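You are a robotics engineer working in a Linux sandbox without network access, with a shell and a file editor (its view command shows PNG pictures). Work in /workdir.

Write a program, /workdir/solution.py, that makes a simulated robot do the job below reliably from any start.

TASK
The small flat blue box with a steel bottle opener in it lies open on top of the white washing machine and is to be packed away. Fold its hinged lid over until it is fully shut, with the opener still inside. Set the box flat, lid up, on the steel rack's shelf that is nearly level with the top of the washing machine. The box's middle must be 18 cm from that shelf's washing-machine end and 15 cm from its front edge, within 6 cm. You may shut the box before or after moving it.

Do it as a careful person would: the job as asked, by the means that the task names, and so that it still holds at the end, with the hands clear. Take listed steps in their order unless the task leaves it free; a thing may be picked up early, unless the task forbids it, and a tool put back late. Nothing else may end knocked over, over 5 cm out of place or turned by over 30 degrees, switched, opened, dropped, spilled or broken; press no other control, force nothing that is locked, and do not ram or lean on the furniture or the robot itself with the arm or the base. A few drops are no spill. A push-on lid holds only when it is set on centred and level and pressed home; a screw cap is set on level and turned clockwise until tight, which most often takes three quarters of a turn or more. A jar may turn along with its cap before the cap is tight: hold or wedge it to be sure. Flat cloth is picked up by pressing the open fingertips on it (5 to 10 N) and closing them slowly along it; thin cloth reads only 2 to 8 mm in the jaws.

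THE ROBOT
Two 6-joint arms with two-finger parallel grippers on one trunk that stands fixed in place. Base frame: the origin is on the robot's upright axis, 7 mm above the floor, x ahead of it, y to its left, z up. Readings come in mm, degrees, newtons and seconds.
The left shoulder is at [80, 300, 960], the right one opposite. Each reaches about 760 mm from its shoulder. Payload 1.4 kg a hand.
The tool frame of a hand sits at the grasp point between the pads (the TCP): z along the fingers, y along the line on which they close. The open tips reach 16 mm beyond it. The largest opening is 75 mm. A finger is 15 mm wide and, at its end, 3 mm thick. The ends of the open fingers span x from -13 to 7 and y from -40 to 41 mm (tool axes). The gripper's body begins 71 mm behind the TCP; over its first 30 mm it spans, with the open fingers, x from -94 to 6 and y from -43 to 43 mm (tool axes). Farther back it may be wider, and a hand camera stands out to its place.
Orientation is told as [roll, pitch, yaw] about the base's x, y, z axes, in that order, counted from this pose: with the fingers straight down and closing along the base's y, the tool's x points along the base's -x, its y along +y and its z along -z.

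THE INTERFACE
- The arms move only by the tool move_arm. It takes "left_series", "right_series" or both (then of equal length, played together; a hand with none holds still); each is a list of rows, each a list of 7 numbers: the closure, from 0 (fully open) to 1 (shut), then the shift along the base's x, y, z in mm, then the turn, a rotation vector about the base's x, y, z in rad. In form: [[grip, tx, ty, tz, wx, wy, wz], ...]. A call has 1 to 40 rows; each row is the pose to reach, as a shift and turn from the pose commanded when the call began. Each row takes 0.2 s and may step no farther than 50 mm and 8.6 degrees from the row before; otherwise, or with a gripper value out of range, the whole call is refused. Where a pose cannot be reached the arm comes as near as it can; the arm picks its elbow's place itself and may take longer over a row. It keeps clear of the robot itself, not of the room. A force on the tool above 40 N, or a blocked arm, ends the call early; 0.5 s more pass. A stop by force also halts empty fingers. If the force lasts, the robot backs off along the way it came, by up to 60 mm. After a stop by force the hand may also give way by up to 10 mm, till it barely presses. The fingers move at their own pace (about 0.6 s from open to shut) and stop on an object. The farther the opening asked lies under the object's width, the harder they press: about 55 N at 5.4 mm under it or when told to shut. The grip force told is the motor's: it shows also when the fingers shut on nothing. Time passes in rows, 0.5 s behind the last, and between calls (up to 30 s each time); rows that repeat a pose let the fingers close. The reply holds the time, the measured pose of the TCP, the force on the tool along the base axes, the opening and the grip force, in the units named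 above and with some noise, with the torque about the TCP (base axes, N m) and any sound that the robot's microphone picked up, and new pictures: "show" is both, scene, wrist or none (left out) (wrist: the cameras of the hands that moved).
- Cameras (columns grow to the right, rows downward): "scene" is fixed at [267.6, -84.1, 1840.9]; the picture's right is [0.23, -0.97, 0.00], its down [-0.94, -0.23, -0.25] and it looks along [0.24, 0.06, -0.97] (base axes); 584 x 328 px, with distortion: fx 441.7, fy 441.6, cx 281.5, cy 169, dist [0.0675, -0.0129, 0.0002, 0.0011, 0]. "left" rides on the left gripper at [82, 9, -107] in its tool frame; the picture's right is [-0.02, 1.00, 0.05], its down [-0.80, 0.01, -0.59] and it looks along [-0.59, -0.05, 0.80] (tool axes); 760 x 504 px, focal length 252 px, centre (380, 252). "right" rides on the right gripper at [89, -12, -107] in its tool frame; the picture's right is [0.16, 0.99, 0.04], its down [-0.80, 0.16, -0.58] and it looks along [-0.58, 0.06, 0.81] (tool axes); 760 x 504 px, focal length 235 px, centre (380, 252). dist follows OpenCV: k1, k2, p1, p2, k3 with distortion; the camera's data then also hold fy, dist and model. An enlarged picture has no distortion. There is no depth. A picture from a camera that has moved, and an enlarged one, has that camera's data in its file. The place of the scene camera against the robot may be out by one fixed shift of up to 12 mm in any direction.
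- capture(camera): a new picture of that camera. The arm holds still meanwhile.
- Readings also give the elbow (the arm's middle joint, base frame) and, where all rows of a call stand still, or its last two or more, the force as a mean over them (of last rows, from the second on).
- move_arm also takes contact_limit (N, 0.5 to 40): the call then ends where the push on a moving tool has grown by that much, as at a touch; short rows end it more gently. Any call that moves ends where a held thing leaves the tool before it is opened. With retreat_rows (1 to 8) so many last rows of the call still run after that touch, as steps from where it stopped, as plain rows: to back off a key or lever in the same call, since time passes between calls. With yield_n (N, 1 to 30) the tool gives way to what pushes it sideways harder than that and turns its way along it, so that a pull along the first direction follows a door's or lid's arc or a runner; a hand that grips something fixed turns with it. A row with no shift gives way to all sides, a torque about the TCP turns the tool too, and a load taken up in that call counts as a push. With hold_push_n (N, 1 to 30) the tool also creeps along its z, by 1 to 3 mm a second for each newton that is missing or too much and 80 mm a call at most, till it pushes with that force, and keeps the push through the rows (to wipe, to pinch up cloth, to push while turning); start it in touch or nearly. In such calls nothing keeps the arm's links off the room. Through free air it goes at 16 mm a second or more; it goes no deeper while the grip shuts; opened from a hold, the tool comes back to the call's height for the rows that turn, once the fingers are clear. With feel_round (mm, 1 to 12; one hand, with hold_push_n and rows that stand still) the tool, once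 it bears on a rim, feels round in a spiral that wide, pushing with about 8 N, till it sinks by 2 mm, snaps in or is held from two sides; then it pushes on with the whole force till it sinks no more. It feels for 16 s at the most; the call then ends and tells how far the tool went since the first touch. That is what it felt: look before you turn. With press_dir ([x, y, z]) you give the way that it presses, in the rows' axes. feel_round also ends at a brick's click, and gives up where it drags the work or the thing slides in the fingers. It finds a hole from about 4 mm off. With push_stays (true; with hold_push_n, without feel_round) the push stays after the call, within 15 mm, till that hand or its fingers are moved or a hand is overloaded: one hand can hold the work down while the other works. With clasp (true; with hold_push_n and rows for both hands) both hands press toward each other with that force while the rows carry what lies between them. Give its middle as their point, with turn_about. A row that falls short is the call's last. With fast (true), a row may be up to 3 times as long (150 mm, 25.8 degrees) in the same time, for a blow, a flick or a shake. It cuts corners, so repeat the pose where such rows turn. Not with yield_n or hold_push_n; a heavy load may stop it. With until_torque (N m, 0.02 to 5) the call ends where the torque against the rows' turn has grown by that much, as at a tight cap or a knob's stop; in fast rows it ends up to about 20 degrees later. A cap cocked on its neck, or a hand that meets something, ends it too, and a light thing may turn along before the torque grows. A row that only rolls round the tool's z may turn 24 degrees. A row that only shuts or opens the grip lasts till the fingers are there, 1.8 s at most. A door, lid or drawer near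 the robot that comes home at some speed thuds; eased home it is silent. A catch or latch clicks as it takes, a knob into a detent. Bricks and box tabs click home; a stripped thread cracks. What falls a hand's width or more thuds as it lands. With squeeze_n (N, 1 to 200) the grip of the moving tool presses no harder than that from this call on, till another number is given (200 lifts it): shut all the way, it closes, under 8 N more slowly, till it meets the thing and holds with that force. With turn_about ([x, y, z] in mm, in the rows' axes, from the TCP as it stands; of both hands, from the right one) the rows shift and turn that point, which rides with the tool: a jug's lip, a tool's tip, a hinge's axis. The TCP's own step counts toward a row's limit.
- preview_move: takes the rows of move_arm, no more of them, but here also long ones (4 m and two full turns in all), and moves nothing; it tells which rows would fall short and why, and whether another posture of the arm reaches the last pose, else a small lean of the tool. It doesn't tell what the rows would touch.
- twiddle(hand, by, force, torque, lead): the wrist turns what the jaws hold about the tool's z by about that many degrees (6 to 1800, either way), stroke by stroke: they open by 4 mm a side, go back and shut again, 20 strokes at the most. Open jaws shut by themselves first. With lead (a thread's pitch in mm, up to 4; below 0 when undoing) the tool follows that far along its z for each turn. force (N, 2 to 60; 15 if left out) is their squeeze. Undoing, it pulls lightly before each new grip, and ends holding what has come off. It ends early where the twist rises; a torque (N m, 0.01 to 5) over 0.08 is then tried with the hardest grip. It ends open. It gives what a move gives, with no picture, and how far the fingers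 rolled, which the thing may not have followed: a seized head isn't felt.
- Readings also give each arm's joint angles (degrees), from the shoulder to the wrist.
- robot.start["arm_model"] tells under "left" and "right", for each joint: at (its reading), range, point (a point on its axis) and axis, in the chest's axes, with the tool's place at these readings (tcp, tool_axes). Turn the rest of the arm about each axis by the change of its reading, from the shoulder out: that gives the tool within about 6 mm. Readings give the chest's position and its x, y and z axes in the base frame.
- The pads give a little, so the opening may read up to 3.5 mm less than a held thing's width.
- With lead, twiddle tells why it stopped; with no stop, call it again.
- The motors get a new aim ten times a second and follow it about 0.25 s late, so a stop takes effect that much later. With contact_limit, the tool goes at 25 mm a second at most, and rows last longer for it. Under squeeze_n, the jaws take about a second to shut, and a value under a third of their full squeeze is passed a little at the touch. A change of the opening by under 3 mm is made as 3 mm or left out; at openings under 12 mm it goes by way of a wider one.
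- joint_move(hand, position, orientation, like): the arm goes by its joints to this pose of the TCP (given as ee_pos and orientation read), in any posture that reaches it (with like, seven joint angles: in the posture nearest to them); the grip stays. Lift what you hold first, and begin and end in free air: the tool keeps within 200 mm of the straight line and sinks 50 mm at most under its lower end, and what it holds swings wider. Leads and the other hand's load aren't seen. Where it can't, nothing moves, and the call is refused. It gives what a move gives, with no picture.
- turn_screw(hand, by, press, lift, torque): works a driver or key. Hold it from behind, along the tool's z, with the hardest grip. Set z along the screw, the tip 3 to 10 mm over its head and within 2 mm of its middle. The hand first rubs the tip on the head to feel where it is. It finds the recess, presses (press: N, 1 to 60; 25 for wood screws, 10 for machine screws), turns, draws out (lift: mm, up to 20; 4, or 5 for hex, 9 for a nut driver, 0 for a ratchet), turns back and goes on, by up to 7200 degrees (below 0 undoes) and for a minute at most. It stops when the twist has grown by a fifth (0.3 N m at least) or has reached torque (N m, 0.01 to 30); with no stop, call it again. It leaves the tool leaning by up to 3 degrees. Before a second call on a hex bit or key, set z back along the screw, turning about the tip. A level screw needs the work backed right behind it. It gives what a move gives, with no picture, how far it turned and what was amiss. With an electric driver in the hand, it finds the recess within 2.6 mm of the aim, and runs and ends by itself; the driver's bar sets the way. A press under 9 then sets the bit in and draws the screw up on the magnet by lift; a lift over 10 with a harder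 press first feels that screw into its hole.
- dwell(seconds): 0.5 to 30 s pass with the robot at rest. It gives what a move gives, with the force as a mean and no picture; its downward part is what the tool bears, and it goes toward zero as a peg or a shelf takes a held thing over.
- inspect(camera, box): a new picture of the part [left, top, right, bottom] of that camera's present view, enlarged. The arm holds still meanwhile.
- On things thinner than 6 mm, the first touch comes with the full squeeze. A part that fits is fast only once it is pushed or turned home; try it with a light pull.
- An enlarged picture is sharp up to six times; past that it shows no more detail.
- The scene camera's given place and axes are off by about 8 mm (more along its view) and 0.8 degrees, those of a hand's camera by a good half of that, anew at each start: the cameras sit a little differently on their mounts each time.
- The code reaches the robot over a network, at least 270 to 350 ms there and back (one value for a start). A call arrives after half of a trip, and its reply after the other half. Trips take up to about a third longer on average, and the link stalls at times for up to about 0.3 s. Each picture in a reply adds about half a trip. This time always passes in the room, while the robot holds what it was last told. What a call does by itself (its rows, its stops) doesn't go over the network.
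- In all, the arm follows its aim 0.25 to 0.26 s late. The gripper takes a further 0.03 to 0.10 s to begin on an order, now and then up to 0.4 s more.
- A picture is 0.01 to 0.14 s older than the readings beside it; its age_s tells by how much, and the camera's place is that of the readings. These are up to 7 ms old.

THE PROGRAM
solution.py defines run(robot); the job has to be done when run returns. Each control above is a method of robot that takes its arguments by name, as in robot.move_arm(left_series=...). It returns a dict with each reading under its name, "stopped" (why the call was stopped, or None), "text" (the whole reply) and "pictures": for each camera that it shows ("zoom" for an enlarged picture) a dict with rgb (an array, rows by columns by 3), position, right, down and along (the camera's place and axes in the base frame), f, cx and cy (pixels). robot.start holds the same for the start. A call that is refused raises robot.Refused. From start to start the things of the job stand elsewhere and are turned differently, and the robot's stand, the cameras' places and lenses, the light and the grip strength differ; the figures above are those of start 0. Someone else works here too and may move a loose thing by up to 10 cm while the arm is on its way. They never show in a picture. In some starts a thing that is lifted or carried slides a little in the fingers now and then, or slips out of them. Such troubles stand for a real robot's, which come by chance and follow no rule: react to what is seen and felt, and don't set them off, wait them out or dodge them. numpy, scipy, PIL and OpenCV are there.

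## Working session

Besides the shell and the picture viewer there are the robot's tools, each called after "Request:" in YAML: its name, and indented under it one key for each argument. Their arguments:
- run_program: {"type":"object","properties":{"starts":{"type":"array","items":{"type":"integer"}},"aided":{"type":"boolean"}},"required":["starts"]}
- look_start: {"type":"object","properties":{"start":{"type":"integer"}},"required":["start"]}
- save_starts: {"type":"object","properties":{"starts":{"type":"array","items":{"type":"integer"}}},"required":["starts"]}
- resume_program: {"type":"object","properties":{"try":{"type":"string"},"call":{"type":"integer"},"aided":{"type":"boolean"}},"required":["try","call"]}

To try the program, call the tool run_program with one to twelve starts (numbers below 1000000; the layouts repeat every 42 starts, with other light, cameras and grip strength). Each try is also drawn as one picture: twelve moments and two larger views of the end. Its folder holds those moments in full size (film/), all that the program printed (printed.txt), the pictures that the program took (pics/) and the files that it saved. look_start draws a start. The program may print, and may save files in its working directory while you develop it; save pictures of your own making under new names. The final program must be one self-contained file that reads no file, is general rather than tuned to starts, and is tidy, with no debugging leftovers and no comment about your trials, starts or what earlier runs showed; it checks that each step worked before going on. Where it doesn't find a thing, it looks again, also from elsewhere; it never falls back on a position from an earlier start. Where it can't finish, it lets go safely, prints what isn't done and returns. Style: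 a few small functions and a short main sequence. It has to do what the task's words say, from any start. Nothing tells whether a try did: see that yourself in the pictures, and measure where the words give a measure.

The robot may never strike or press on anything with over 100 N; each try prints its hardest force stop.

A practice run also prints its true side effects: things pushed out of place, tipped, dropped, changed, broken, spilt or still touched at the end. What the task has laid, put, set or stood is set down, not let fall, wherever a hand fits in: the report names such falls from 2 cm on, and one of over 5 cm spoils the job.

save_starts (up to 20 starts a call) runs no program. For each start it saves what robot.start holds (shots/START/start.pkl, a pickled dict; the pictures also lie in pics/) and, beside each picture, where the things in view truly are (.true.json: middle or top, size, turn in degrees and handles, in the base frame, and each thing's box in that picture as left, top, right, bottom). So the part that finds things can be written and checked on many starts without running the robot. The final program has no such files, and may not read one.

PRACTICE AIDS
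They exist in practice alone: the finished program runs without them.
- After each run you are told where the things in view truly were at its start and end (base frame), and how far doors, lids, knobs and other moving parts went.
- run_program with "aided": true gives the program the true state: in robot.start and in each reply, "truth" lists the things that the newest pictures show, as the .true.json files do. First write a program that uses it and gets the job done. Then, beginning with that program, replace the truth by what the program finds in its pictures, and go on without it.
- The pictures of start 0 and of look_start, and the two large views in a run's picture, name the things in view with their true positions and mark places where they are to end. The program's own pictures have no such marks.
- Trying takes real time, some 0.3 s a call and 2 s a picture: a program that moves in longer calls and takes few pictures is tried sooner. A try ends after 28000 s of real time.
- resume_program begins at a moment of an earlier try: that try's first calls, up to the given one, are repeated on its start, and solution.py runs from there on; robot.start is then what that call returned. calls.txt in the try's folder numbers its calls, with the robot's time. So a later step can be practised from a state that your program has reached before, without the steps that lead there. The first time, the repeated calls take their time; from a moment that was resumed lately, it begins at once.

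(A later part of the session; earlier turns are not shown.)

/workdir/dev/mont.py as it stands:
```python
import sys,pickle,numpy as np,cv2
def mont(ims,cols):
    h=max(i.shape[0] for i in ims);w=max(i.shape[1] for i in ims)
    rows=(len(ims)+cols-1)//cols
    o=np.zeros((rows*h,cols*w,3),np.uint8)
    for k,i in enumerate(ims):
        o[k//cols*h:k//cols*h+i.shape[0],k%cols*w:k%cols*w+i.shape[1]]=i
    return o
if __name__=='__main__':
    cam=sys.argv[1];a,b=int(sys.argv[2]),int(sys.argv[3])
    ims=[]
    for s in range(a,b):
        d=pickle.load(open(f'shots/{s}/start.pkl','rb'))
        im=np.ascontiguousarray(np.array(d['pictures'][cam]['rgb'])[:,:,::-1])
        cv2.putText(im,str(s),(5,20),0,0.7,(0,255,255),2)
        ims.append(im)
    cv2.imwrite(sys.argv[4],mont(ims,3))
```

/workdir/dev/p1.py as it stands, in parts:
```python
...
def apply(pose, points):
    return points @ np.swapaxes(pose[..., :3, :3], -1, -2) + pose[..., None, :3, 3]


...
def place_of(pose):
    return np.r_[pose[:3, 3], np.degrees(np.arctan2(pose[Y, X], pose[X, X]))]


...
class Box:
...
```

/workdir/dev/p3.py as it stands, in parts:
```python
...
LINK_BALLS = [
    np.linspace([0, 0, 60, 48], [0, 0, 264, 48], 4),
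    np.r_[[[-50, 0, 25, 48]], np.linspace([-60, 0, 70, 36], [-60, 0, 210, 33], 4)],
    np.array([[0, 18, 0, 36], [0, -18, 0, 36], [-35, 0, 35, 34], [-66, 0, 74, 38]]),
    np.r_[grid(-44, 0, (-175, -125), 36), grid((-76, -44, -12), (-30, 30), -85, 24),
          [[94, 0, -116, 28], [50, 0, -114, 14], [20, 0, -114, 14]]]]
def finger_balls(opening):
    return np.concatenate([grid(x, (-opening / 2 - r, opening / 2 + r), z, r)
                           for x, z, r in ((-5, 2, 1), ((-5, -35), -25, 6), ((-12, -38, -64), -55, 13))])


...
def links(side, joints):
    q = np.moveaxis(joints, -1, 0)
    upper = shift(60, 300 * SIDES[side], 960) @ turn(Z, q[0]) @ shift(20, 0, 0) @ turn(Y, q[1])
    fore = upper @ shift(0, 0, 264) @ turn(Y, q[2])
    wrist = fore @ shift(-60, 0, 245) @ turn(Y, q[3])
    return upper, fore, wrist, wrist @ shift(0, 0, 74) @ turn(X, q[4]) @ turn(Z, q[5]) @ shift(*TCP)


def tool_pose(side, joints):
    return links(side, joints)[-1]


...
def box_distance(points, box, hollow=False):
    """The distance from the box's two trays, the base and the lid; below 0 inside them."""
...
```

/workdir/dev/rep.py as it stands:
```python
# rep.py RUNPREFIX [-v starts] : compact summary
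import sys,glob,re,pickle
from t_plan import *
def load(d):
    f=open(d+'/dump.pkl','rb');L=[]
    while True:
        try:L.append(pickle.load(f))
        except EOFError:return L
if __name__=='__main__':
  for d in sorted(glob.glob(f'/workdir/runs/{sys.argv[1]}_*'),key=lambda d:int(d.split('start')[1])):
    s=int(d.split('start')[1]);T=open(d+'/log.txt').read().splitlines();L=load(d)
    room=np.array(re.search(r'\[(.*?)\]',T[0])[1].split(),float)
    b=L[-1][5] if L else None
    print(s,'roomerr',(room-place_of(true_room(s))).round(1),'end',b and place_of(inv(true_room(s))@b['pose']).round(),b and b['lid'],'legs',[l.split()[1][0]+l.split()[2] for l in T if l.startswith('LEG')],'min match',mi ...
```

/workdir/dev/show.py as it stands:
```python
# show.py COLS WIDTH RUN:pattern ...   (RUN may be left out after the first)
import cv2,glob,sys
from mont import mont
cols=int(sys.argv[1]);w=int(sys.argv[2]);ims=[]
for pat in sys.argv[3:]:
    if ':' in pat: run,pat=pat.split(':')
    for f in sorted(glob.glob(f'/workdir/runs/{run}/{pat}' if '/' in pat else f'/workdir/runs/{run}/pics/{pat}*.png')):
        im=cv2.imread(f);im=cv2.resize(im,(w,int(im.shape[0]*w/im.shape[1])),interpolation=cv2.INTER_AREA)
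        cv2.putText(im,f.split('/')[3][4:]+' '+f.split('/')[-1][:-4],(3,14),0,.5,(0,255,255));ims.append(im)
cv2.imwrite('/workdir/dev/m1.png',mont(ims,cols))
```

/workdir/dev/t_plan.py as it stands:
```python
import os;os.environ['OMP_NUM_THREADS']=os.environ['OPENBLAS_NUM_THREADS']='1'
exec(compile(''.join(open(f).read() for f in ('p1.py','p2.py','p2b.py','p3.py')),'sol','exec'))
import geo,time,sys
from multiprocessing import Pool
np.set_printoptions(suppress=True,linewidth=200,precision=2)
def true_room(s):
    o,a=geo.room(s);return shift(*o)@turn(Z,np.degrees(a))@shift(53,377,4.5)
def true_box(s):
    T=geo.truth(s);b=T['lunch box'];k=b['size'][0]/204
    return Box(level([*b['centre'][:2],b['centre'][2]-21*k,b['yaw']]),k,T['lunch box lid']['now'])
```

Request:
run_program:
  starts: [0,2,3,4,6,7]
  aided: true

```text
start 0: the program ran to its end; ended at 188 s after 53 calls; force stops 0; side effects: none; picture: runs/016_start0/film.png
truly, at the start (base frame, mm): lunch box middle [574.0, -211.0, 864.0], turned 25.0 degrees; lunch box lid middle [544.0, -146.0, 961.0], turned to 75.0 degrees (shut 0.0, open 105.0); washing machine program dial middle [418.0, -389.0, 769.0], turned to 0.0 degrees (shut 0.0, open 315.0); washing machine soap drawer middle [504.0, -206.0, 762.0], slid to 0.0 (shut 0.0, open 200.0); bottle opener middle [587.0, -238.0, 849.0], turned 25.0 degrees; washing machine power button middle [431.0, -544.0, 753.0], slid to -0.0 (shut 0.0, open 2.0); washing machine start button middle [434.0, -649.0, 753.0], slid to -0.0 (shut 0.0, open 2.0); glasses case middle [698.0, -554.0, 863.0], turned -71.0 degrees; blue hot box upper catch middle [350.0, 136.0, 508.0], turned to -0.0 degrees (shut 0.0, open 90.0)
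truly, at the end (base frame, mm): lunch box middle [597.0, 131.0, 794.0], turned 29.0 degrees; lunch box lid middle [598.0, 129.0, 838.0], turned to -0.0 degrees (shut 0.0, open 105.0); washing machine power button middle [431.0, -544.0, 753.0], slid to -0.0 (shut 0.0, open 2.0); washing machine program dial middle [418.0, -389.0, 769.0], turned to 0.0 degrees (shut 0.0, open 315.0)
truly, parts that move: lunch box lid turns from 0 (shut) to 105 (open) degrees: 75 at the start, -0 to 105 on the way, -0 at the end; washing machine program dial turns from 0 (shut) to 315 (open) degrees: 0 at the start, 0 to 0 on the way, 0 at the end; washing machine soap drawer slides from 0 (shut) to 200 (open) mm: 0 at the start, 0 to 0 on the way, 0 at the end; washing machine power button slides from 0 (shut) to 2 (open) mm: -0 at the start, -0 to -0 on the way, -0 at the end; washing machine start button slides from 0 (shut) to 2 (open) mm: -0 at the start, -0 to -0 on the way, -0 at the end; blue hot box upper catch turns from 0 (shut) to 90 (open) degrees: -0 at the start, -0 to -0 on the way, -0 at the end; washing cupboard door turns from 0 (shut) to 88 (open) degrees: 0 at the start, 0 to 0 on the way, 0 at the end
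Done

start 2: the program ran to its end; ended at 253 s after 60 calls; force stops 0; side effects: none; picture: runs/016_start2/film.png
truly, at the start (base frame, mm): lunch box middle [595.0, -302.0, 871.0], turned -144.0 degrees; lunch box lid middle [642.0, -365.0, 978.0], turned to 75.1 degrees (shut 0.0, open 105.0); washing machine soap drawer middle [439.0, -261.0, 768.0], slid to 0.0 (shut 0.0, open 200.0); washing machine program dial middle [334.0, -434.0, 775.0], turned to 0.0 degrees (shut 0.0, open 315.0); bottle opener middle [577.0, -278.0, 855.0], turned -144.0 degrees; blue hot box upper catch middle [323.0, 96.0, 514.0], turned to -0.0 degrees (shut 0.0, open 90.0)
truly, at the end (base frame, mm): lunch box middle [688.0, 105.0, 801.0], turned -135.0 degrees; hire rack lower shelf top [751.0, 852.0, 779.0], turned -95.0 degrees; lunch box lid middle [772.0, 21.0, 895.0], turned to 105.0 degrees (shut 0.0, open 105.0); bottle opener middle [667.0, 126.0, 785.0], turned -133.0 degrees; washing machine program dial middle [334.0, -434.0, 775.0], turned to 0.0 degrees (shut 0.0, open 315.0); washing machine power button middle [329.0, -589.0, 759.0], slid to -0.0 (shut 0.0, open 2.0); washing machine start button middle [321.0, -694.0, 759.0], slid to -0.0 (shut 0.0, open 2.0); washing machine soap drawer middle [439.0, -261.0, 768.0], slid to 0.0 (shut 0.0, open 200.0); blue hot box upper catch middle [323.0, 96.0, 514.0], turned to -0.0 degrees (shut 0.0, open 90.0)
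truly, parts that move: lunch box lid turns from 0 (shut) to 105 (open) degrees: 75.1 at the start, 75.1 to 105 on the way, 105 at the end; washing machine soap drawer slides from 0 (shut) to 200 (open) mm: 0 at the start, 0 to 0 on the way, 0 at the end; washing machine program dial turns from 0 (shut) to 315 (open) degrees: 0 at the start, 0 to 0 on the way, 0 at the end; blue hot box upper catch turns from 0 (shut) to 90 (open) degrees: -0 at the start, -0 to -0 on the way, -0 at the end; tumble dryer water tank slides from 0 (shut) to 200 (open) mm: 0 at the start, 0 to 0 on the way, 0 at the end; washing machine power button slides from 0 (shut) to 2 (open) mm: -0 at the start, -0 to -0 on the way, -0 at the end; washing machine start button slides from 0 (shut) to 2 (open) mm: -0 at the start, -0 to -0 on the way, -0 at the end
Looking again: the box is not as it was.
Looking again: the box is not as it was.
Looking again: the box is not as it was.
Looking again: the box is not as it was.

start 3: the program ran to its end; ended at 424 s after 120 calls; force stops 0; side effects: none; picture: runs/016_start3/film.png
truly, at the start (base frame, mm): lunch box middle [714.0, -164.0, 875.0], turned 152.0 degrees; lunch box lid middle [679.0, -232.0, 978.0], turned to 75.1 degrees (shut 0.0, open 105.0); washing machine program dial middle [456.0, -286.0, 779.0], turned to 0.0 degrees (shut 0.0, open 315.0); washing machine power button middle [452.0, -441.0, 763.0], slid to -0.0 (shut 0.0, open 2.0); washing machine soap drawer middle [562.0, -113.0, 772.0], slid to 0.0 (shut 0.0, open 200.0); washing machine start button middle [444.0, -546.0, 763.0], slid to -0.0 (shut 0.0, open 2.0); bottle opener middle [727.0, -138.0, 859.0], turned 152.0 degrees; blue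 hot box upper catch middle [446.0, 244.0, 518.0], turned to -0.0 degrees (shut 0.0, open 90.0); washing machine door middle [464.0, -293.0, 445.0], turned to 0.0 degrees (shut 0.0, open 130.0)
truly, at the end (base frame, mm): lunch box middle [699.0, 282.0, 805.0], turned 147.0 degrees; hire rack lower shelf top [874.0, 1000.0, 783.0], turned -95.0 degrees; lunch box lid middle [701.0, 284.0, 852.0], turned to -0.0 degrees (shut 0.0, open 105.0); washing machine soap drawer middle [562.0, -113.0, 772.0], slid to 0.0 (shut 0.0, open 200.0); washing machine program dial middle [456.0, -286.0, 779.0], turned to 0.0 degrees (shut 0.0, open 315.0)
truly, parts that move: lunch box lid turns from 0 (shut) to 105 (open) degrees: 75.1 at the start, -0 to 105 on the way, -0 at the end; washing machine program dial turns from 0 (shut) to 315 (open) degrees: 0 at the start, 0 to 0 on the way, 0 at the end; washing machine power button slides from 0 (shut) to 2 (open) mm: -0 at the start, -0 to -0 on the way, -0 at the end; washing machine soap drawer slides from 0 (shut) to 200 (open) mm: 0 at the start, 0 to 0 on the way, 0 at the end; washing machine start button slides from 0 (shut) to 2 (open) mm: -0 at the start, -0 to -0 on the way, -0 at the end; blue hot box upper catch turns from 0 (shut) to 90 (open) degrees: -0 at the start, -0 to -0 on the way, -0 at the end; washing machine door turns from 0 (shut) to 130 (open) degrees: 0 at the start, 0 to 0 on the way, 0 at the end; tumble dryer water tank slides from 0 (shut) to 200 (open) mm: 0 at the start, 0 to 0 on the way, 0 at the end
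Looking again: the box is not as it was.
Looking again: no grasp gets the box to its place.
Looking again: the box is not to be found.
Looking again: the box is not to be found.

start 4: the program ran to its end; ended at 248 s after 80 calls; force stops 0; side effects: none; picture: runs/016_start4/film.png
truly, at the start (base frame, mm): lunch box middle [597.0, -207.0, 862.0], turned -76.0 degrees; lunch box lid middle [667.0, -189.0, 961.0], turned to 75.0 degrees (shut 0.0, open 105.0); washing machine program dial middle [485.0, -340.0, 768.0], turned to 0.0 degrees (shut 0.0, open 315.0); bottle opener middle [568.0, -215.0, 847.0], turned -76.0 degrees; washing machine power button middle [498.0, -495.0, 752.0], slid to -0.0 (shut 0.0, open 2.0); washing machine soap drawer middle [571.0, -157.0, 761.0], slid to 0.0 (shut 0.0, open 200.0); washing machine start button middle [501.0, -600.0, 752.0], slid to -0.0 (shut 0.0, open 2.0); blue hot box upper catch middle [416.0, 185.0, 506.0], turned to -0.0 degrees (shut 0.0, open 90.0)
truly, at the end (base frame, mm): lunch box middle [667.0, 208.0, 792.0], turned -12.0 degrees; hire rack lower shelf top [759.0, 984.0, 771.0], turned -88.0 degrees; lunch box lid middle [666.0, 205.0, 837.0], turned to -0.0 degrees (shut 0.0, open 105.0)
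truly, parts that move: lunch box lid turns from 0 (shut) to 105 (open) degrees: 75 at the start, -0 to 105 on the way, -0 at the end; washing machine program dial turns from 0 (shut) to 315 (open) degrees: 0 at the start, 0 to 0 on the way, 0 at the end; washing machine power button slides from 0 (shut) to 2 (open) mm: -0 at the start, -0 to -0 on the way, -0 at the end; washing machine soap drawer slides from 0 (shut) to 200 (open) mm: 0 at the start, 0 to 0 on the way, 0 at the end; washing machine start button slides from 0 (shut) to 2 (open) mm: -0 at the start, -0 to -0 on the way, -0 at the end; blue hot box upper catch turns from 0 (shut) to 90 (open) degrees: -0 at the start, -0 to -0 on the way, -0 at the end; tumble dryer water tank slides from 0 (shut) to 200 (open) mm: 0 at the start, 0 to 0 on the way, 0 at the end
Done

start 6: the program ran to its end; ended at 460 s after 121 calls; force stops 1, the hardest at 40 N; side effects: none; picture: runs/016_start6/film.png
truly, at the start (base frame, mm): lunch box middle [566.0, 249.0, 870.0], turned -129.0 degrees; lunch box lid middle [623.0, 203.0, 969.0], turned to 75.0 degrees (shut 0.0, open 105.0); washing machine program dial middle [553.0, 59.0, 775.0], turned to 0.0 degrees (shut 0.0, open 315.0)
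truly, at the end (base frame, mm): lunch box middle [272.0, 554.0, 800.0], turned 32.0 degrees; lunch box lid middle [274.0, 552.0, 845.0], turned to -0.0 degrees (shut 0.0, open 105.0); washing machine soap drawer middle [471.0, 244.0, 768.0], slid to 0.0 (shut 0.0, open 200.0)
truly, parts that move: lunch box lid turns from 0 (shut) to 105 (open) degrees: 75 at the start, -0 to 105 on the way, -0 at the end; washing machine program dial turns from 0 (shut) to 315 (open) degrees: 0 at the start, 0 to 0 on the way, 0 at the end; washing machine soap drawer slides from 0 (shut) to 200 (open) mm: 0 at the start, 0 to 0 on the way, 0 at the end; washing machine power button slides from 0 (shut) to 2 (open) mm: -0 at the start, -0 to -0 on the way, -0 at the end
Looking again: the left arm stopped short (stopped in row 3 (left hand): the force on the tool passed its limit at 40 N (the readings are from after the stop); the commanded pose is now the measured one).
Looking again: the box is not to be found.
Looking again: the box is not to be found.
Looking again: the box is not to be found.

start 7: the program ran to its end; ended at 195 s after 51 calls; force stops 0; side effects: none; picture: runs/016_start7/film.png
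truly, at the start (base frame, mm): lunch box middle [589.0, -210.0, 880.0], turned 49.0 degrees; lunch box lid middle [538.0, -166.0, 973.0], turned to 75.0 degrees (shut 0.0, open 105.0); washing machine program dial middle [437.0, -317.0, 786.0], turned to 0.0 degrees (shut 0.0, open 315.0); washing machine power button middle [441.0, -472.0, 770.0], slid to -0.0 (shut 0.0, open 2.0); washing machine soap drawer middle [533.0, -139.0, 779.0], slid to 0.0 (shut 0.0, open 200.0); bottle opener middle [612.0, -229.0, 866.0], turned 49.0 degrees; washing machine start button middle [438.0, -577.0, 770.0], slid to -0.0 (shut 0.0, open 2.0); blue hot box upper catch middle [398.0, 212.0, 525.0], turned to -0.0 degrees (shut 0.0, open 90.0)
truly, at the end (base frame, mm): lunch box middle [664.0, 199.0, 810.0], turned 38.0 degrees; lunch box lid middle [666.0, 197.0, 852.0], turned to -0.0 degrees (shut 0.0, open 105.0); washing machine power button middle [441.0, -472.0, 770.0], slid to -0.0 (shut 0.0, open 2.0)
truly, parts that move: lunch box lid turns from 0 (shut) to 105 (open) degrees: 75 at the start, -0 to 105 on the way, -0 at the end; washing machine program dial turns from 0 (shut) to 315 (open) degrees: 0 at the start, 0 to 0 on the way, 0 at the end; washing machine power button slides from 0 (shut) to 2 (open) mm: -0 at the start, -0 to -0 on the way, -0 at the end; washing machine soap drawer slides from 0 (shut) to 200 (open) mm: 0 at the start, 0 to 0 on the way, 0 at the end; washing machine start button slides from 0 (shut) to 2 (open) mm: -0 at the start, -0 to -0 on the way, -0 at the end; blue hot box upper catch turns from 0 (shut) to 90 (open) degrees: -0 at the start, -0 to -0 on the way, -0 at the end; tumble dryer water tank slides from 0 (shut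) to 200 (open) mm: 0 at the start, 0 to 0 on the way, 0 at the end; washing cupboard door turns from 0 (shut) to 88 (open) degrees: 0 at the start, 0 to 0 on the way, 0 at the end
Done
```

```bash
cd /workdir/dev; python rep.py 016; cd ../runs; f(){ sed -E 's/ +/ /g; s/\[ /[/g; s/ size -?[0-9.]+ lid (-?[0-9.]+) tilt/ \1 t/' | cut -c1-170; }; echo == 2; grep -v '^  ' 016_start2/log.txt | tail -n +4 | f; echo == 3; grep -v '^  ' 016_start3/log.txt | tail -n +4| f
```

```text
0 roomerr [  2.  -10.7  -2.9   0.1] end [131. 138.  -1.  27.] -0.0 legs ['rlid'] min match 0.54
2 roomerr [ 0.2 -3.7 -0.5 -0.3] end [ 248.  188.   -2. -131.] 105.0 legs ['rlid', 'lwall', 'lwall', 'lwall', 'lwall'] min match 0.21
3 roomerr [-0.   1.7 -3.2  1.1] end [134. 208.  -1. 152.] -0.0 legs ['llid', 'llid'] min match 0.56
4 roomerr [7.  0.7 0.1 0.5] end [135. 165.  -2. -14.] -0.0 legs ['rwall', 'lwall'] min match 0.47
6 roomerr [-12.    7.1  -0.1   0.1] end [143. 153.  -1. -19.] -0.0 legs ['lwall', 'llid'] min match 0.42
7 roomerr [ -2.1  -3.7 -10.3  -1.4] end [150. 145.  -1.  39.] -0.0 legs ['rlid'] min match 0.54
== 2
LEG right lid [77 -15 57] 3.52 [250. 205. 0. -135.] q [-24.2 19.5 103.9 -2.4 -50.1 -40.3]
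9 close [183.2 -227.6 74. -138.8] size 1.087 lid 75 match 0.91 stray 0.00 rot [-2.5 -3.4 0.4] sh [3.1 -6.9 12.8] ERR [-5.2 -6.9 5. 0.4] -0.1 t 0
12 close [182.3 -228.8 75.3 -138.4] size 1.087 lid 75 match 0.89 stray 0.00 rot [-2.3 -3.7 0.6] sh [4.4 -3.6 11.5] ERR [-6.1 -8. 6.4 0.8] -0.1 t 0
misread [-0. -2.7 2.8 -3.5 -0.3 -1.2]
16 gripped ERR [0.9 -7. 5.4 -4.2] -0.1 t 0 
19 lifted ERR [-5.1 -14. 5.4 -1.2] 0.0 t 1 [-0.4 -2.4 -1.2]
22 over ERR [14.4 18.7 16.1 -3.8] 0.0 t 4 [-2.6 -6.4 -7.3]
24 down ERR [6.4 10.7 -0.9 -3.8] 0.9 t 1 [0.7 -2.8 3.8]
28 close [249.7 195. 1.7 -132. ] size 1.087 lid 105 match 0.93 stray 0.00 rot [1. -3.9 1.3] sh [0.2 -1.7 25.5] ERR [3.3 1.7 2.8 -1.8] 0.1 t 0
LEG left wall [55 -64 28] 1.43 [150. 165. 0. 135.] q [-23.5 61.4 52.8 44.3 -29.1 -63.2]
33 close [235.6 172.8 1.6 -125.1] size 1.088 lid 104 match 0.29 stray 0.00 rot [1.2 -3.4 1.5] sh [-4.6 -5.7 12.8] ERR [-12.6 -19.2 2.7 5.2] -1.2 t 0
SETBACK the box is not as it was
37 scene lead 0.47 [246.3 188. 0.6 -130.4] size 1.097 lid 105 match 0.94 stray 0.00 rot [0.1 -0. -0. ] sh [0.4 1.6 1.5] ERR [-0.6 -5. 1.7 -0.2] 0.4 t 0
40 afar lead 0.37 [242.8 189.5 1. -130.3] size 1.095 lid 106 match 0.91 stray 0.00 rot [0.1 -0.1 -0.1] sh [2.6 -0.4 2.4] ERR [-4. -3.2 2.1 -0.1] 0.7 t 0
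LEG left wall [55 -64 28] 1.46 [150. 165. 0. 135.] q [-24.7 61.1 53.4 45.7 -30.2 -66.5]
42 close [227.7 168.6 1.7 -119.7] size 1.095 lid 106 match 0.26 stray 0.00 rot [0.5 -2.2 5.9] sh [-13.4 9. 13. ] ERR [-20.9 -22.8 2.8 10.5] 1.3 t 0
SETBACK the box is not as it was
46 scene lead 0.47 [246.5 188.1 0.6 -130.4] size 1.097 lid 105 match 0.94 stray 0.00 rot [0.1 -0. -0. ] sh [0.4 1.4 1.4] ERR [-0.5 -4.8 1.7 -0.2] 0.4 t 0
49 afar lead 0.36 [242.1 189.1 1.1 -130.3] size 1.093 lid 106 match 0.91 stray 0.00 rot [0.1 -0.1 -0.1] sh [3. -0.2 2.8] ERR [-4.8 -3.5 2.2 -0. ] 0.7 t 0
LEG left wall [55 -64 28] 1.47 [150. 165. 0. 135.] q [-24.8 61. 53.6 45.6 -30.2 -66.6]
51 close [222.7 171. 1.6 -121.3] size 1.094 lid 106 match 0.21 stray 0.00 rot [1.4 -1.9 6. ] sh [-17.2 12.3 11.7] ERR [-25.6 -19.9 2.7 8.9] 1.3 t 0
SETBACK the box is not as it was
55 scene lead 0.46 [246.3 188.1 0.7 -130.4] size 1.097 lid 105 match 0.94 stray 0.00 rot [0.1 -0. -0. ] sh [0.4 1.5 1.4] ERR [-0.7 -4.9 1.7 -0.2] 0.4 t 0
58 afar lead 0.35 [242. 189.3 1. -130.3] size 1.094 lid 106 match 0.90 stray 0.00 rot [0.1 -0.1 -0.1] sh [3. -0.4 2.8] ERR [-4.9 -3.3 2.1 -0. ] 0.7 t 0
LEG left wall [55 -64 28] 1.47 [150. 165. 0. 135.] q [-24.8 60.9 53.8 45.5 -30.2 -66.5]
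60 close [218.3 173.6 1.5 -122.8] size 1.094 lid 106 match 0.22 stray 0.00 rot [2.2 -1.5 6.1] sh [-21.4 15.3 11. ] ERR [-29.8 -16.9 2.5 7.4] 1.0 t 0
SETBACK the box is not as it was
== 3
15 afar lead 0.37 [183.6 -237.4 71.1 156.6] size 1.077 lid 77 match 0.65 stray 0.00 rot [0. -0. -0.] sh [0.2 0.3 0.3] ERR [4.5 2.8 -1.2 1.2] 1.5 t 0
LEG left lid [77 -15 57] 3.18 [150. 165. 0. 135.] q [-44.3 61.7 54.2 -25.9 -17.4 -13.4]
21 close [184.4 -241.1 72. 156.8] size 1.077 lid 75 match 0.71 stray 0.00 rot [-5.7 -1.1 -1.3] sh [-0.1 -12.4 17.6] ERR [5.2 -0.9 -0.2 1.3] -0.2 t 0
24 close [184.7 -244.4 73.6 157.2] size 1.077 lid 75 match 0.82 stray 0.00 rot [-5.3 0.1 -0.7] sh [-0.5 -9.4 13.7] ERR [5.3 -4.2 1.4 1.8] -0.1 t 0
misread [0.8 -2.5 3.8 -3.6 1.4 -4.1]
28 gripped ERR [6.3 -16.2 1.4 -3.2] -0.9 t 0 
31 lifted ERR [5.3 -22.2 5.4 -2.2] 0.0 t 2 [-0.8 1.8 -1.3]
36 over ERR [41. -50.5 17.8 -7.4] 0.0 t 11 [0.6 2.4 -2.4]
38 down ERR [27. -47.5 -17.2 -7.4] 0.0 t 8 [1.2 1.1 15.1]
42 close [126.1 185.1 0.3 133. ] size 1.077 lid 107 match 0.56 stray 0.00 rot [-0.5 -1.3 1.3] sh [-11.1 17.8 7.3] ERR [5.3 -24. -1.9 -13.4] 1.7 t 0
SETBACK the box is not as it was
46 scene lead 0.05 [116.1 220.6 0.5 147.5] size 1.098 lid 105 match 0.38 stray 0.00 rot [-0. -0.1 0. ] sh [0.9 -0.4 0.6] ERR [-2.6 12. -1.7 1.1] 0.0 t 0
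49 afar lead 0.25 [121.9 216.7 -0.1 147.8] size 1.100 lid 105 match 0.55 stray 0.00 rot [0.1 0.1 0. ] sh [-4.9 4.1 2.5] ERR [3. 7.8 -2.3 1.4] -0.1 t 0
LEG left lid [70 -35 57] 1.68 [150. 165. 0. 135.] q [-0.5 15.7 121.7 -20.4 25.6 28.8]
51 close [130.8 213. -0.5 148. ] size 1.100 lid 104 match 0.93 stray 0.00 rot [-1.5 -1.5 -0.7] sh [8.5 -10.5 6.7] ERR [11.6 3.5 -2.8 1.6] -0.8 t 0
54 close [133.9 210.7 -0.9 147.9] size 1.100 lid 104 match 0.84 stray 0.00 rot [-1.5 -1.6 -0.9] sh [4.7 -8.9 6. ] ERR [14.6 1.1 -3.1 1.5] -0.6 t 0
misread [0.3 -0.2 1.3 -3.1 1.6 -0.9]
58 gripped ERR [11.6 -6.9 -5.1 0.5] -0.6 t 2 
61 lifted ERR [26.6 -14.9 -3.1 0.5] 0.0 t 3 [-1.9 -0.2 -2.3]
63 over ERR [24. -20.5 8.8 -1.4] 0.0 t 2 [-8.5 3.8 -9.2]
65 down ERR [10. -15.5 -4.2 -0.4] 0.0 t 2 [-3.8 0.5 -1.1]
69 close [146.9 169.8 0.1 135.6] size 1.077 lid 105 match 0.79 stray 0.00 rot [-1.4 -0.9 2.1] sh [4.4 9.1 7.8] ERR [7.1 -10.5 -2.1 0.2] 0.1 t 0
71 close [138.5 174.4 -0.2 143.9] size 1.077 lid 105 match 0.76 stray 0.00 rot [-2.8 -1.9 9.4] sh [8.1 25.4 6.1] ERR [3. -28.4 -2.4 -7.5] -0.3 t 0
76 close [135.4 177.4 0.4 148.5] size 1.077 lid 1 match 0.65 stray 0.00 rot [-0.6 -1.5 5.6] sh [4.7 20.8 9.9] ERR [0.2 -25.2 -1.8 -2.9] -1.1 t 0
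78 close [133.9 190. 0.1 149.6] size 1.077 lid 1 match 0.90 stray 0.00 rot [-0.4 -3.1 3.8] sh [15. 16.4 6.4] ERR [-0.7 -12.6 -2.2 -1.8] -1.6 t 0
90 close [137. 197.5 0. 149.8] size 1.077 lid -2 match 0.86 stray 0.00 rot [-0.5 -3.2 2.6] sh [15.7 10.4 9.5] ERR [-1.1 -6.3 -2.2 -0.6] -1.9 t 0
SETBACK no grasp gets the box to its place
94 scene lead 0.13 [151. 226.1 -0.1 150.2] size 1.003 lid 102 match 0.46 stray 0.00 rot [-0. 0. 0.] sh [-0.3 -0.7 -0.5] ERR [14.6 21.4 -2.3 -0.2] 101.8 t 0
96 afar lead 0.00 [136.9 207. 0.8 151.4] size 1.074 lid 1 match 0.68 stray 0.00 rot [0.2 0.1 0. ] sh [-2.8 4.7 2.1] ERR [-0.6 3.2 -1.4 1. ] 0.6 t 0
98 afar lead 0.00 [136.5 207.1 0.7 151.4] size 1.075 lid 0 match 0.70 stray 0.00 rot [0.2 0.1 0. ] sh [-2.4 4.7 2.1] ERR [-1. 3.3 -1.5 1. ] 0.2 t 0
SETBACK the box is not to be found
109 scene lead 0.15 [151. 226.1 -0.1 150.3] size 1.003 lid 102 match 0.46 stray 0.00 rot [-0. 0. 0.] sh [-0.4 -0.6 -0.5] ERR [14.6 21.5 -2.3 -0.1] 101.7 t 0
111 afar lead 0.01 [137. 207.5 0.8 151.4] size 1.074 lid 1 match 0.68 stray 0.00 rot [0.2 0.1 0. ] sh [-2.9 4.3 1.9] ERR [-0.5 3.7 -1.4 1. ] 0.7 t 0
113 afar lead 0.00 [136. 206.6 0.6 -28.6] size 1.075 lid -0 match 0.70 stray 0.00 rot [0.2 0. 0. ] sh [-1.9 5.1 2.4] ERR [-1.5 2.9 -1.6 -179. ] -0.2 t 0
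SETBACK the box is not to be found
```

```bash
cd /workdir/dev; f(){ sed -E 's/ +/ /g; s/\[ /[/g; s/ size -?[0-9.]+ lid (-?[0-9.]+) tilt/ \1 t/' | cut -c1-170; }; for s in 2 3; do ls ../runs/016_start$s/pics/*.png | xargs -n1 basename | tr '\n' ' ' | sed 's/.png//g' | cut -c1-420; echo; done; grep -B9 -m1 SETBACK ../runs/016_start6/log.txt | f; sed -n '/^  66 /,/^71 /p' ../runs/016_start3/log.txt | f; sed -n '/^  32 /,/^  41 /p' ../runs/016_start3/log.txt | f
```

```text
000_left 000_right 000_scene 007_scene 008_zoom 011_right 014_right 017_right 022_scene 026_right 031_right 033_right 039_right 047_left 051_scene 052_zoom 056_left 059_left 063_scene 064_zoom 068_left 071_left 075_scene 076_zoom 080_left 082_left 

000_left 000_right 000_scene 007_scene 008_zoom 013_left 016_left 025_right 035_left 038_left 043_scene 047_left 054_left 057_left 061_left 065_scene 066_zoom 070_left 072_left 076_left 080_scene 083_left 085_left 087_left 092_left 094_left 100_left 103_left 116_left 120_scene 121_zoom 123_left 125_left 131_right 134_right 137_scene 138_zoom 140_left 142_left 148_right 150_right 

68 close [147.9 154.5 2. -16.5] size 1.012 lid 2 match 0.54 stray 0.00 rot [0.2 1.3 0.4] sh [0.4 0.6 10.8] ERR [-11.3 11.5 2.7 2.5] -1.0 t 0
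 69 t230 l n7 lag [-0.2 1.5 5.2] dq [0.2 -0.5 -0.5 0.5 0.3 0.6] F [-1. -1. 1.] w 0.0 
 70 t231 l n1 lag [-0.2 1.6 5.4] dq [0.3 -0.8 -0.2 0.2 0.3 0.4] F [1. 2. 1.] w 0.0 
 71 t233 l n4 lag [1.2 1.7 5.1] dq [0.1 -0.5 -0.5 0.4 0.1 -0.1] F [0. -1. 0.] w 0.0 
 72 t234 l n3 lag [2.1 3.5 13.4] dq [0.2 -1.9 -0.7 0.6 0.1 0. ] F [-4. -5. 5.] w 0.0 
 73 t236 l n3 lag [6.2 6.2 21.9] dq [0. -2.8 -1.4 1. 0. 0.1] F [0. 0. 11.] w 0.0 
 74 t237 l n3 lag [8.3 8.6 30.2] dq [0.1 -3.7 -2.2 1.8 0.2 0.1] F [-0. -1. 13.] w 0.0 
 75 t239 l n3 lag [11.5 11.6 38.1] dq [0.1 -4.6 -3. 2.4 0.2 0.1] F [0. 0. 17.] w 0.0 
 76 t240 l n3 lag [15. 12.8 49. ] dq [0. -5.8 -4. 3.7 0.6 0. ] F [-1. -0. 1.] w 0.0 click stopped in row 3 (left hand): the force on the tool passed its limit at 40 N (th
SETBACK the left arm stopped short (stopped in row 3 (left hand): the force on the tool passed its limit at 40 N (the readings a
 66 t251 l n3 lag [-0. 0.1 0.7] dq [0. -0.1 0. 0. -0.1 -0.4] F [0. 1. -0.] w 27.5 
 67 t253 l n4 lag [0.1 0.3 0.6] dq [0. -0.1 0.1 -0.2 -0.2 -0.4] F [1. -1. 1.] w 74.5 
 68 t256 l n10 lag [3.8 -0.8 -1.8] dq [-0.3 0.8 -0.5 -0.5 -0.4 -0.3] F [8. -0. 0.] w 74.5 
69 close [146.9 169.8 0.1 135.6] size 1.077 lid 105 match 0.79 stray 0.00 rot [-1.4 -0.9 2.1] sh [4.4 9.1 7.8] ERR [7.1 -10.5 -2.1 0.2] 0.1 t 0
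 70 t263 l n28 lag [2.9 0.4 6.8] dq [0.3 -0.5 -0.4 -0.1 0.4 -0.1] F [-2. 1. 2.] w 0.0 
71 close [138.5 174.4 -0.2 143.9] size 1.077 lid 105 match 0.76 stray 0.00 rot [-2.8 -1.9 9.4] sh [8.1 25.4 6.1] ERR [3. -28.4 -2.4 -7.5] -0.3 t 0
 32 t153 l n35 lag [1.1 -1.8 -36.5] dq [0.4 2. 0.6 4. 0.9 -2.2] F [3. -5. -4.] w 26.5 
 33 t161 l n35 lag [-0.1 -1.8 -25.6] dq [-0. 1.3 0.7 3.7 -0.1 -1.8] F [-0. -2. -1.] w 26.5 
 34 t169 l n35 lag [-3.7 -1.7 -31.2] dq [-0.3 0.5 1.6 5.9 -0.7 -1.5] F [-2. -4. -6.] w 26.5 
 35 t177 l n35 lag [-4.3 1. -22. ] dq [0.2 0.5 0.5 4.7 -0.5 -1.9] F [-3. 0. 0.] w 26.2 
36 over ERR [41. -50.5 17.8 -7.4] 0.0 t 11 [0.6 2.4 -2.4]
 37 t180 l n11 lag [3.8 1.7 22.6] dq [0.2 -1.5 -0.3 -3. 0.2 0.1] F [-3. -0. 3.] w 26.2 
38 down ERR [27. -47.5 -17.2 -7.4] 0.0 t 8 [1.2 1.1 15.1]
 39 t183 l n6 lag [0.2 -0. 1. ] dq [0. 0.1 0. -0.6 -0.1 -0.5] F [-1. -0. 1.] w 26.2 
 40 t186 l n4 lag [0.5 1.1 1.8] dq [0.1 0. 0. -0.6 -0.2 -0.5] F [-1. -0. 0.] w 74.8 
 41 t189 l n10 lag [2.1 -1.4 -4.3] dq [-0.4 0.8 -0.4 0.1 -0.5 0.1] F [3. 1. -3.] w 74.8 
```

```bash
cd /workdir/dev; python show.py 3 500 016_start2:047 016_start3:047 054 061 087 092 094 016_start2:056 016_start3:123
```

```text
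(no output)
```

View /workdir/dev/m1.png

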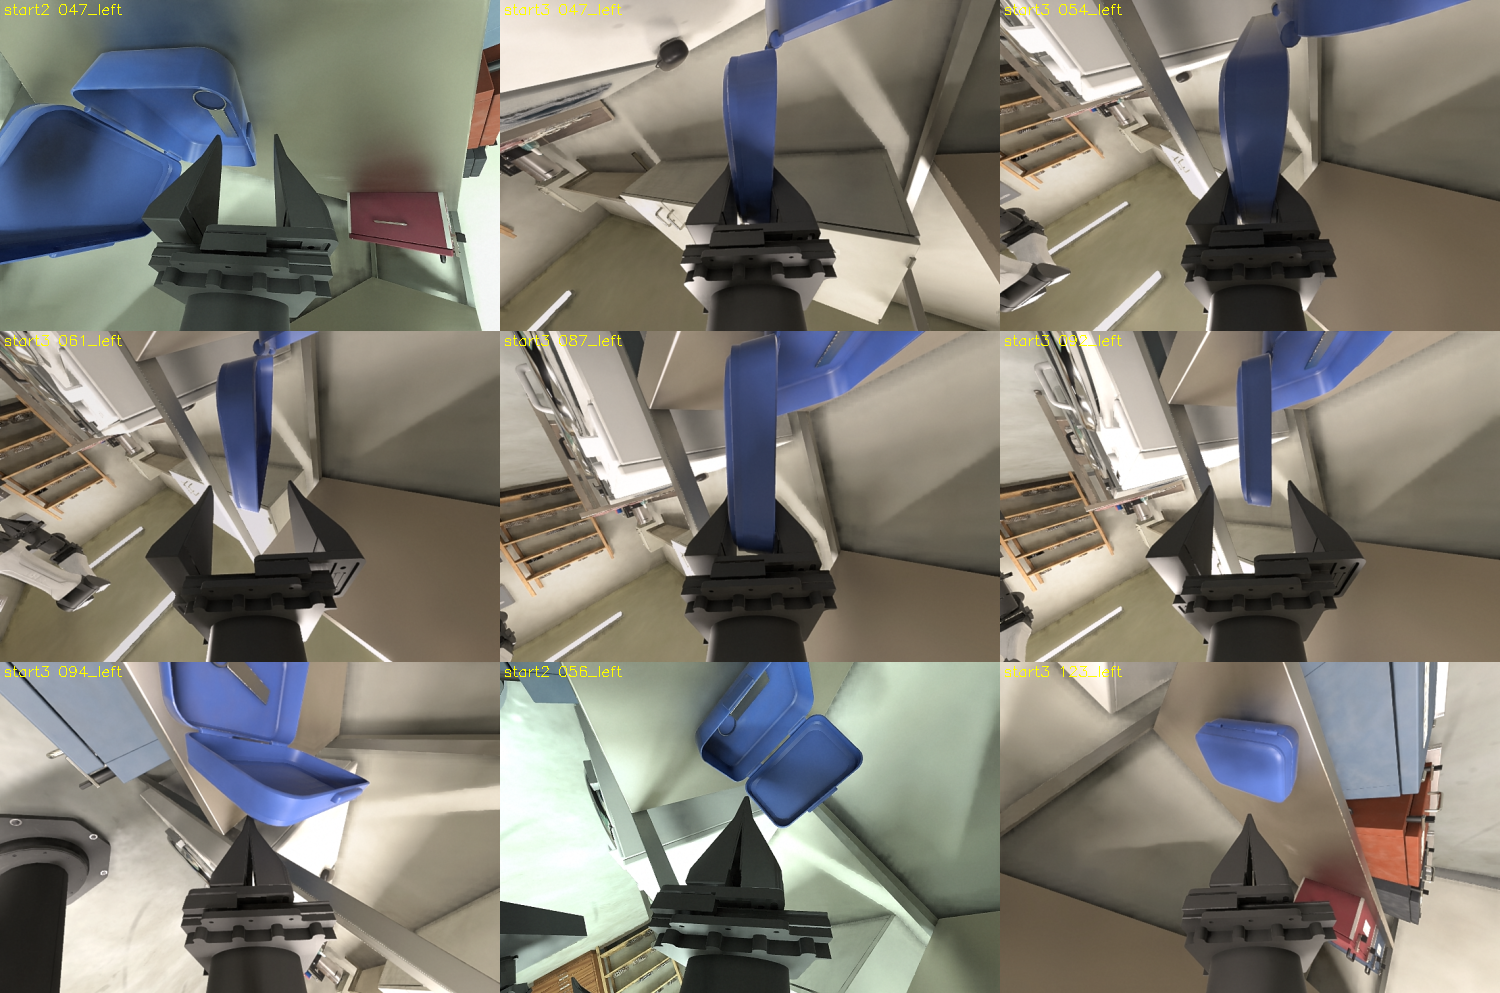

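```bash
cd /workdir/dev; ls ../runs/016_start3/pics | head -8 | tr '\n' ' '; cat ../runs/016_start3/pics/094_left.json | head -c 600; echo; cat > t_a.py <<'EOF'
from rep import *
L=load('/workdir/runs/016_start3')
for n,side,rows,q,op,b in L:
    if 27<=n<=37:
        print(n,place_of(b['pose']).round(),(inv(tool_pose(side,q))@b['pose'])[:3,3].round())
    if n==68: B=Box(**b)
    if n==70:
        for k,p in enumerate(rows[::2]):
            fr=links(side,p);balls=LINK_BALLS+[finger_balls(75 if k<1 else 0)]
            c=np.concatenate([apply(fr[min(i,3)],x[:,:3]) for i,x in enumerate(balls)]);g=box_distance(c,B)-np.concatenate(balls)[:,3]
            print((round(g.min()),int(g.argmin())),end=' ')
        print(rows[0],rows[-1])
EOF
python t_a.py
```

```text
000_left.json 000_left.png 000_right.json 000_right.png 000_scene.json 000_scene.png 007_scene.json 007_scene.png {"position": [496.6, 302.7, 1008.4], "right": [0.6402, -0.2486, 0.7268], "down": [-0.674, -0.6359, 0.3762], "along": [0.3687, -0.7306, -0.5747], "f": 238.1, "cx": 380.0, "cy": 252.0, "age_s": 0.025}
27 [ 713. -152.  853.  157.] [123. 126.  64.]
29 [ 710. -144.  858.  156.] [167.  92.  67.]
30 [ 714. -146.  889.  156.] [166.  92.  67.]
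32 [476. -71. 916. 151.] [161. 100.  69.]
33 [386. 200. 939. 153.] [165.  98.  60.]
34 [441. 292. 910. 144.] [171.  90.  54.]
35 [668. 293. 803. 139.] [175.  94.  30.]
37 [682. 290. 798. 139.] [171.  93.  31.]
(23, 25) (21, 24) (33, 24) (59, 24) (93, 24) (124, 24) (139, 26) (132, 24) (103, 24) (68, 24) (34, 24) (20, 25) (25, 27) (29, 27) [  7.06  10.9  120.43  -9.13  44.38  38.35] [-17.69  16.59 115.8    2.62  -0.82  89.18]
```

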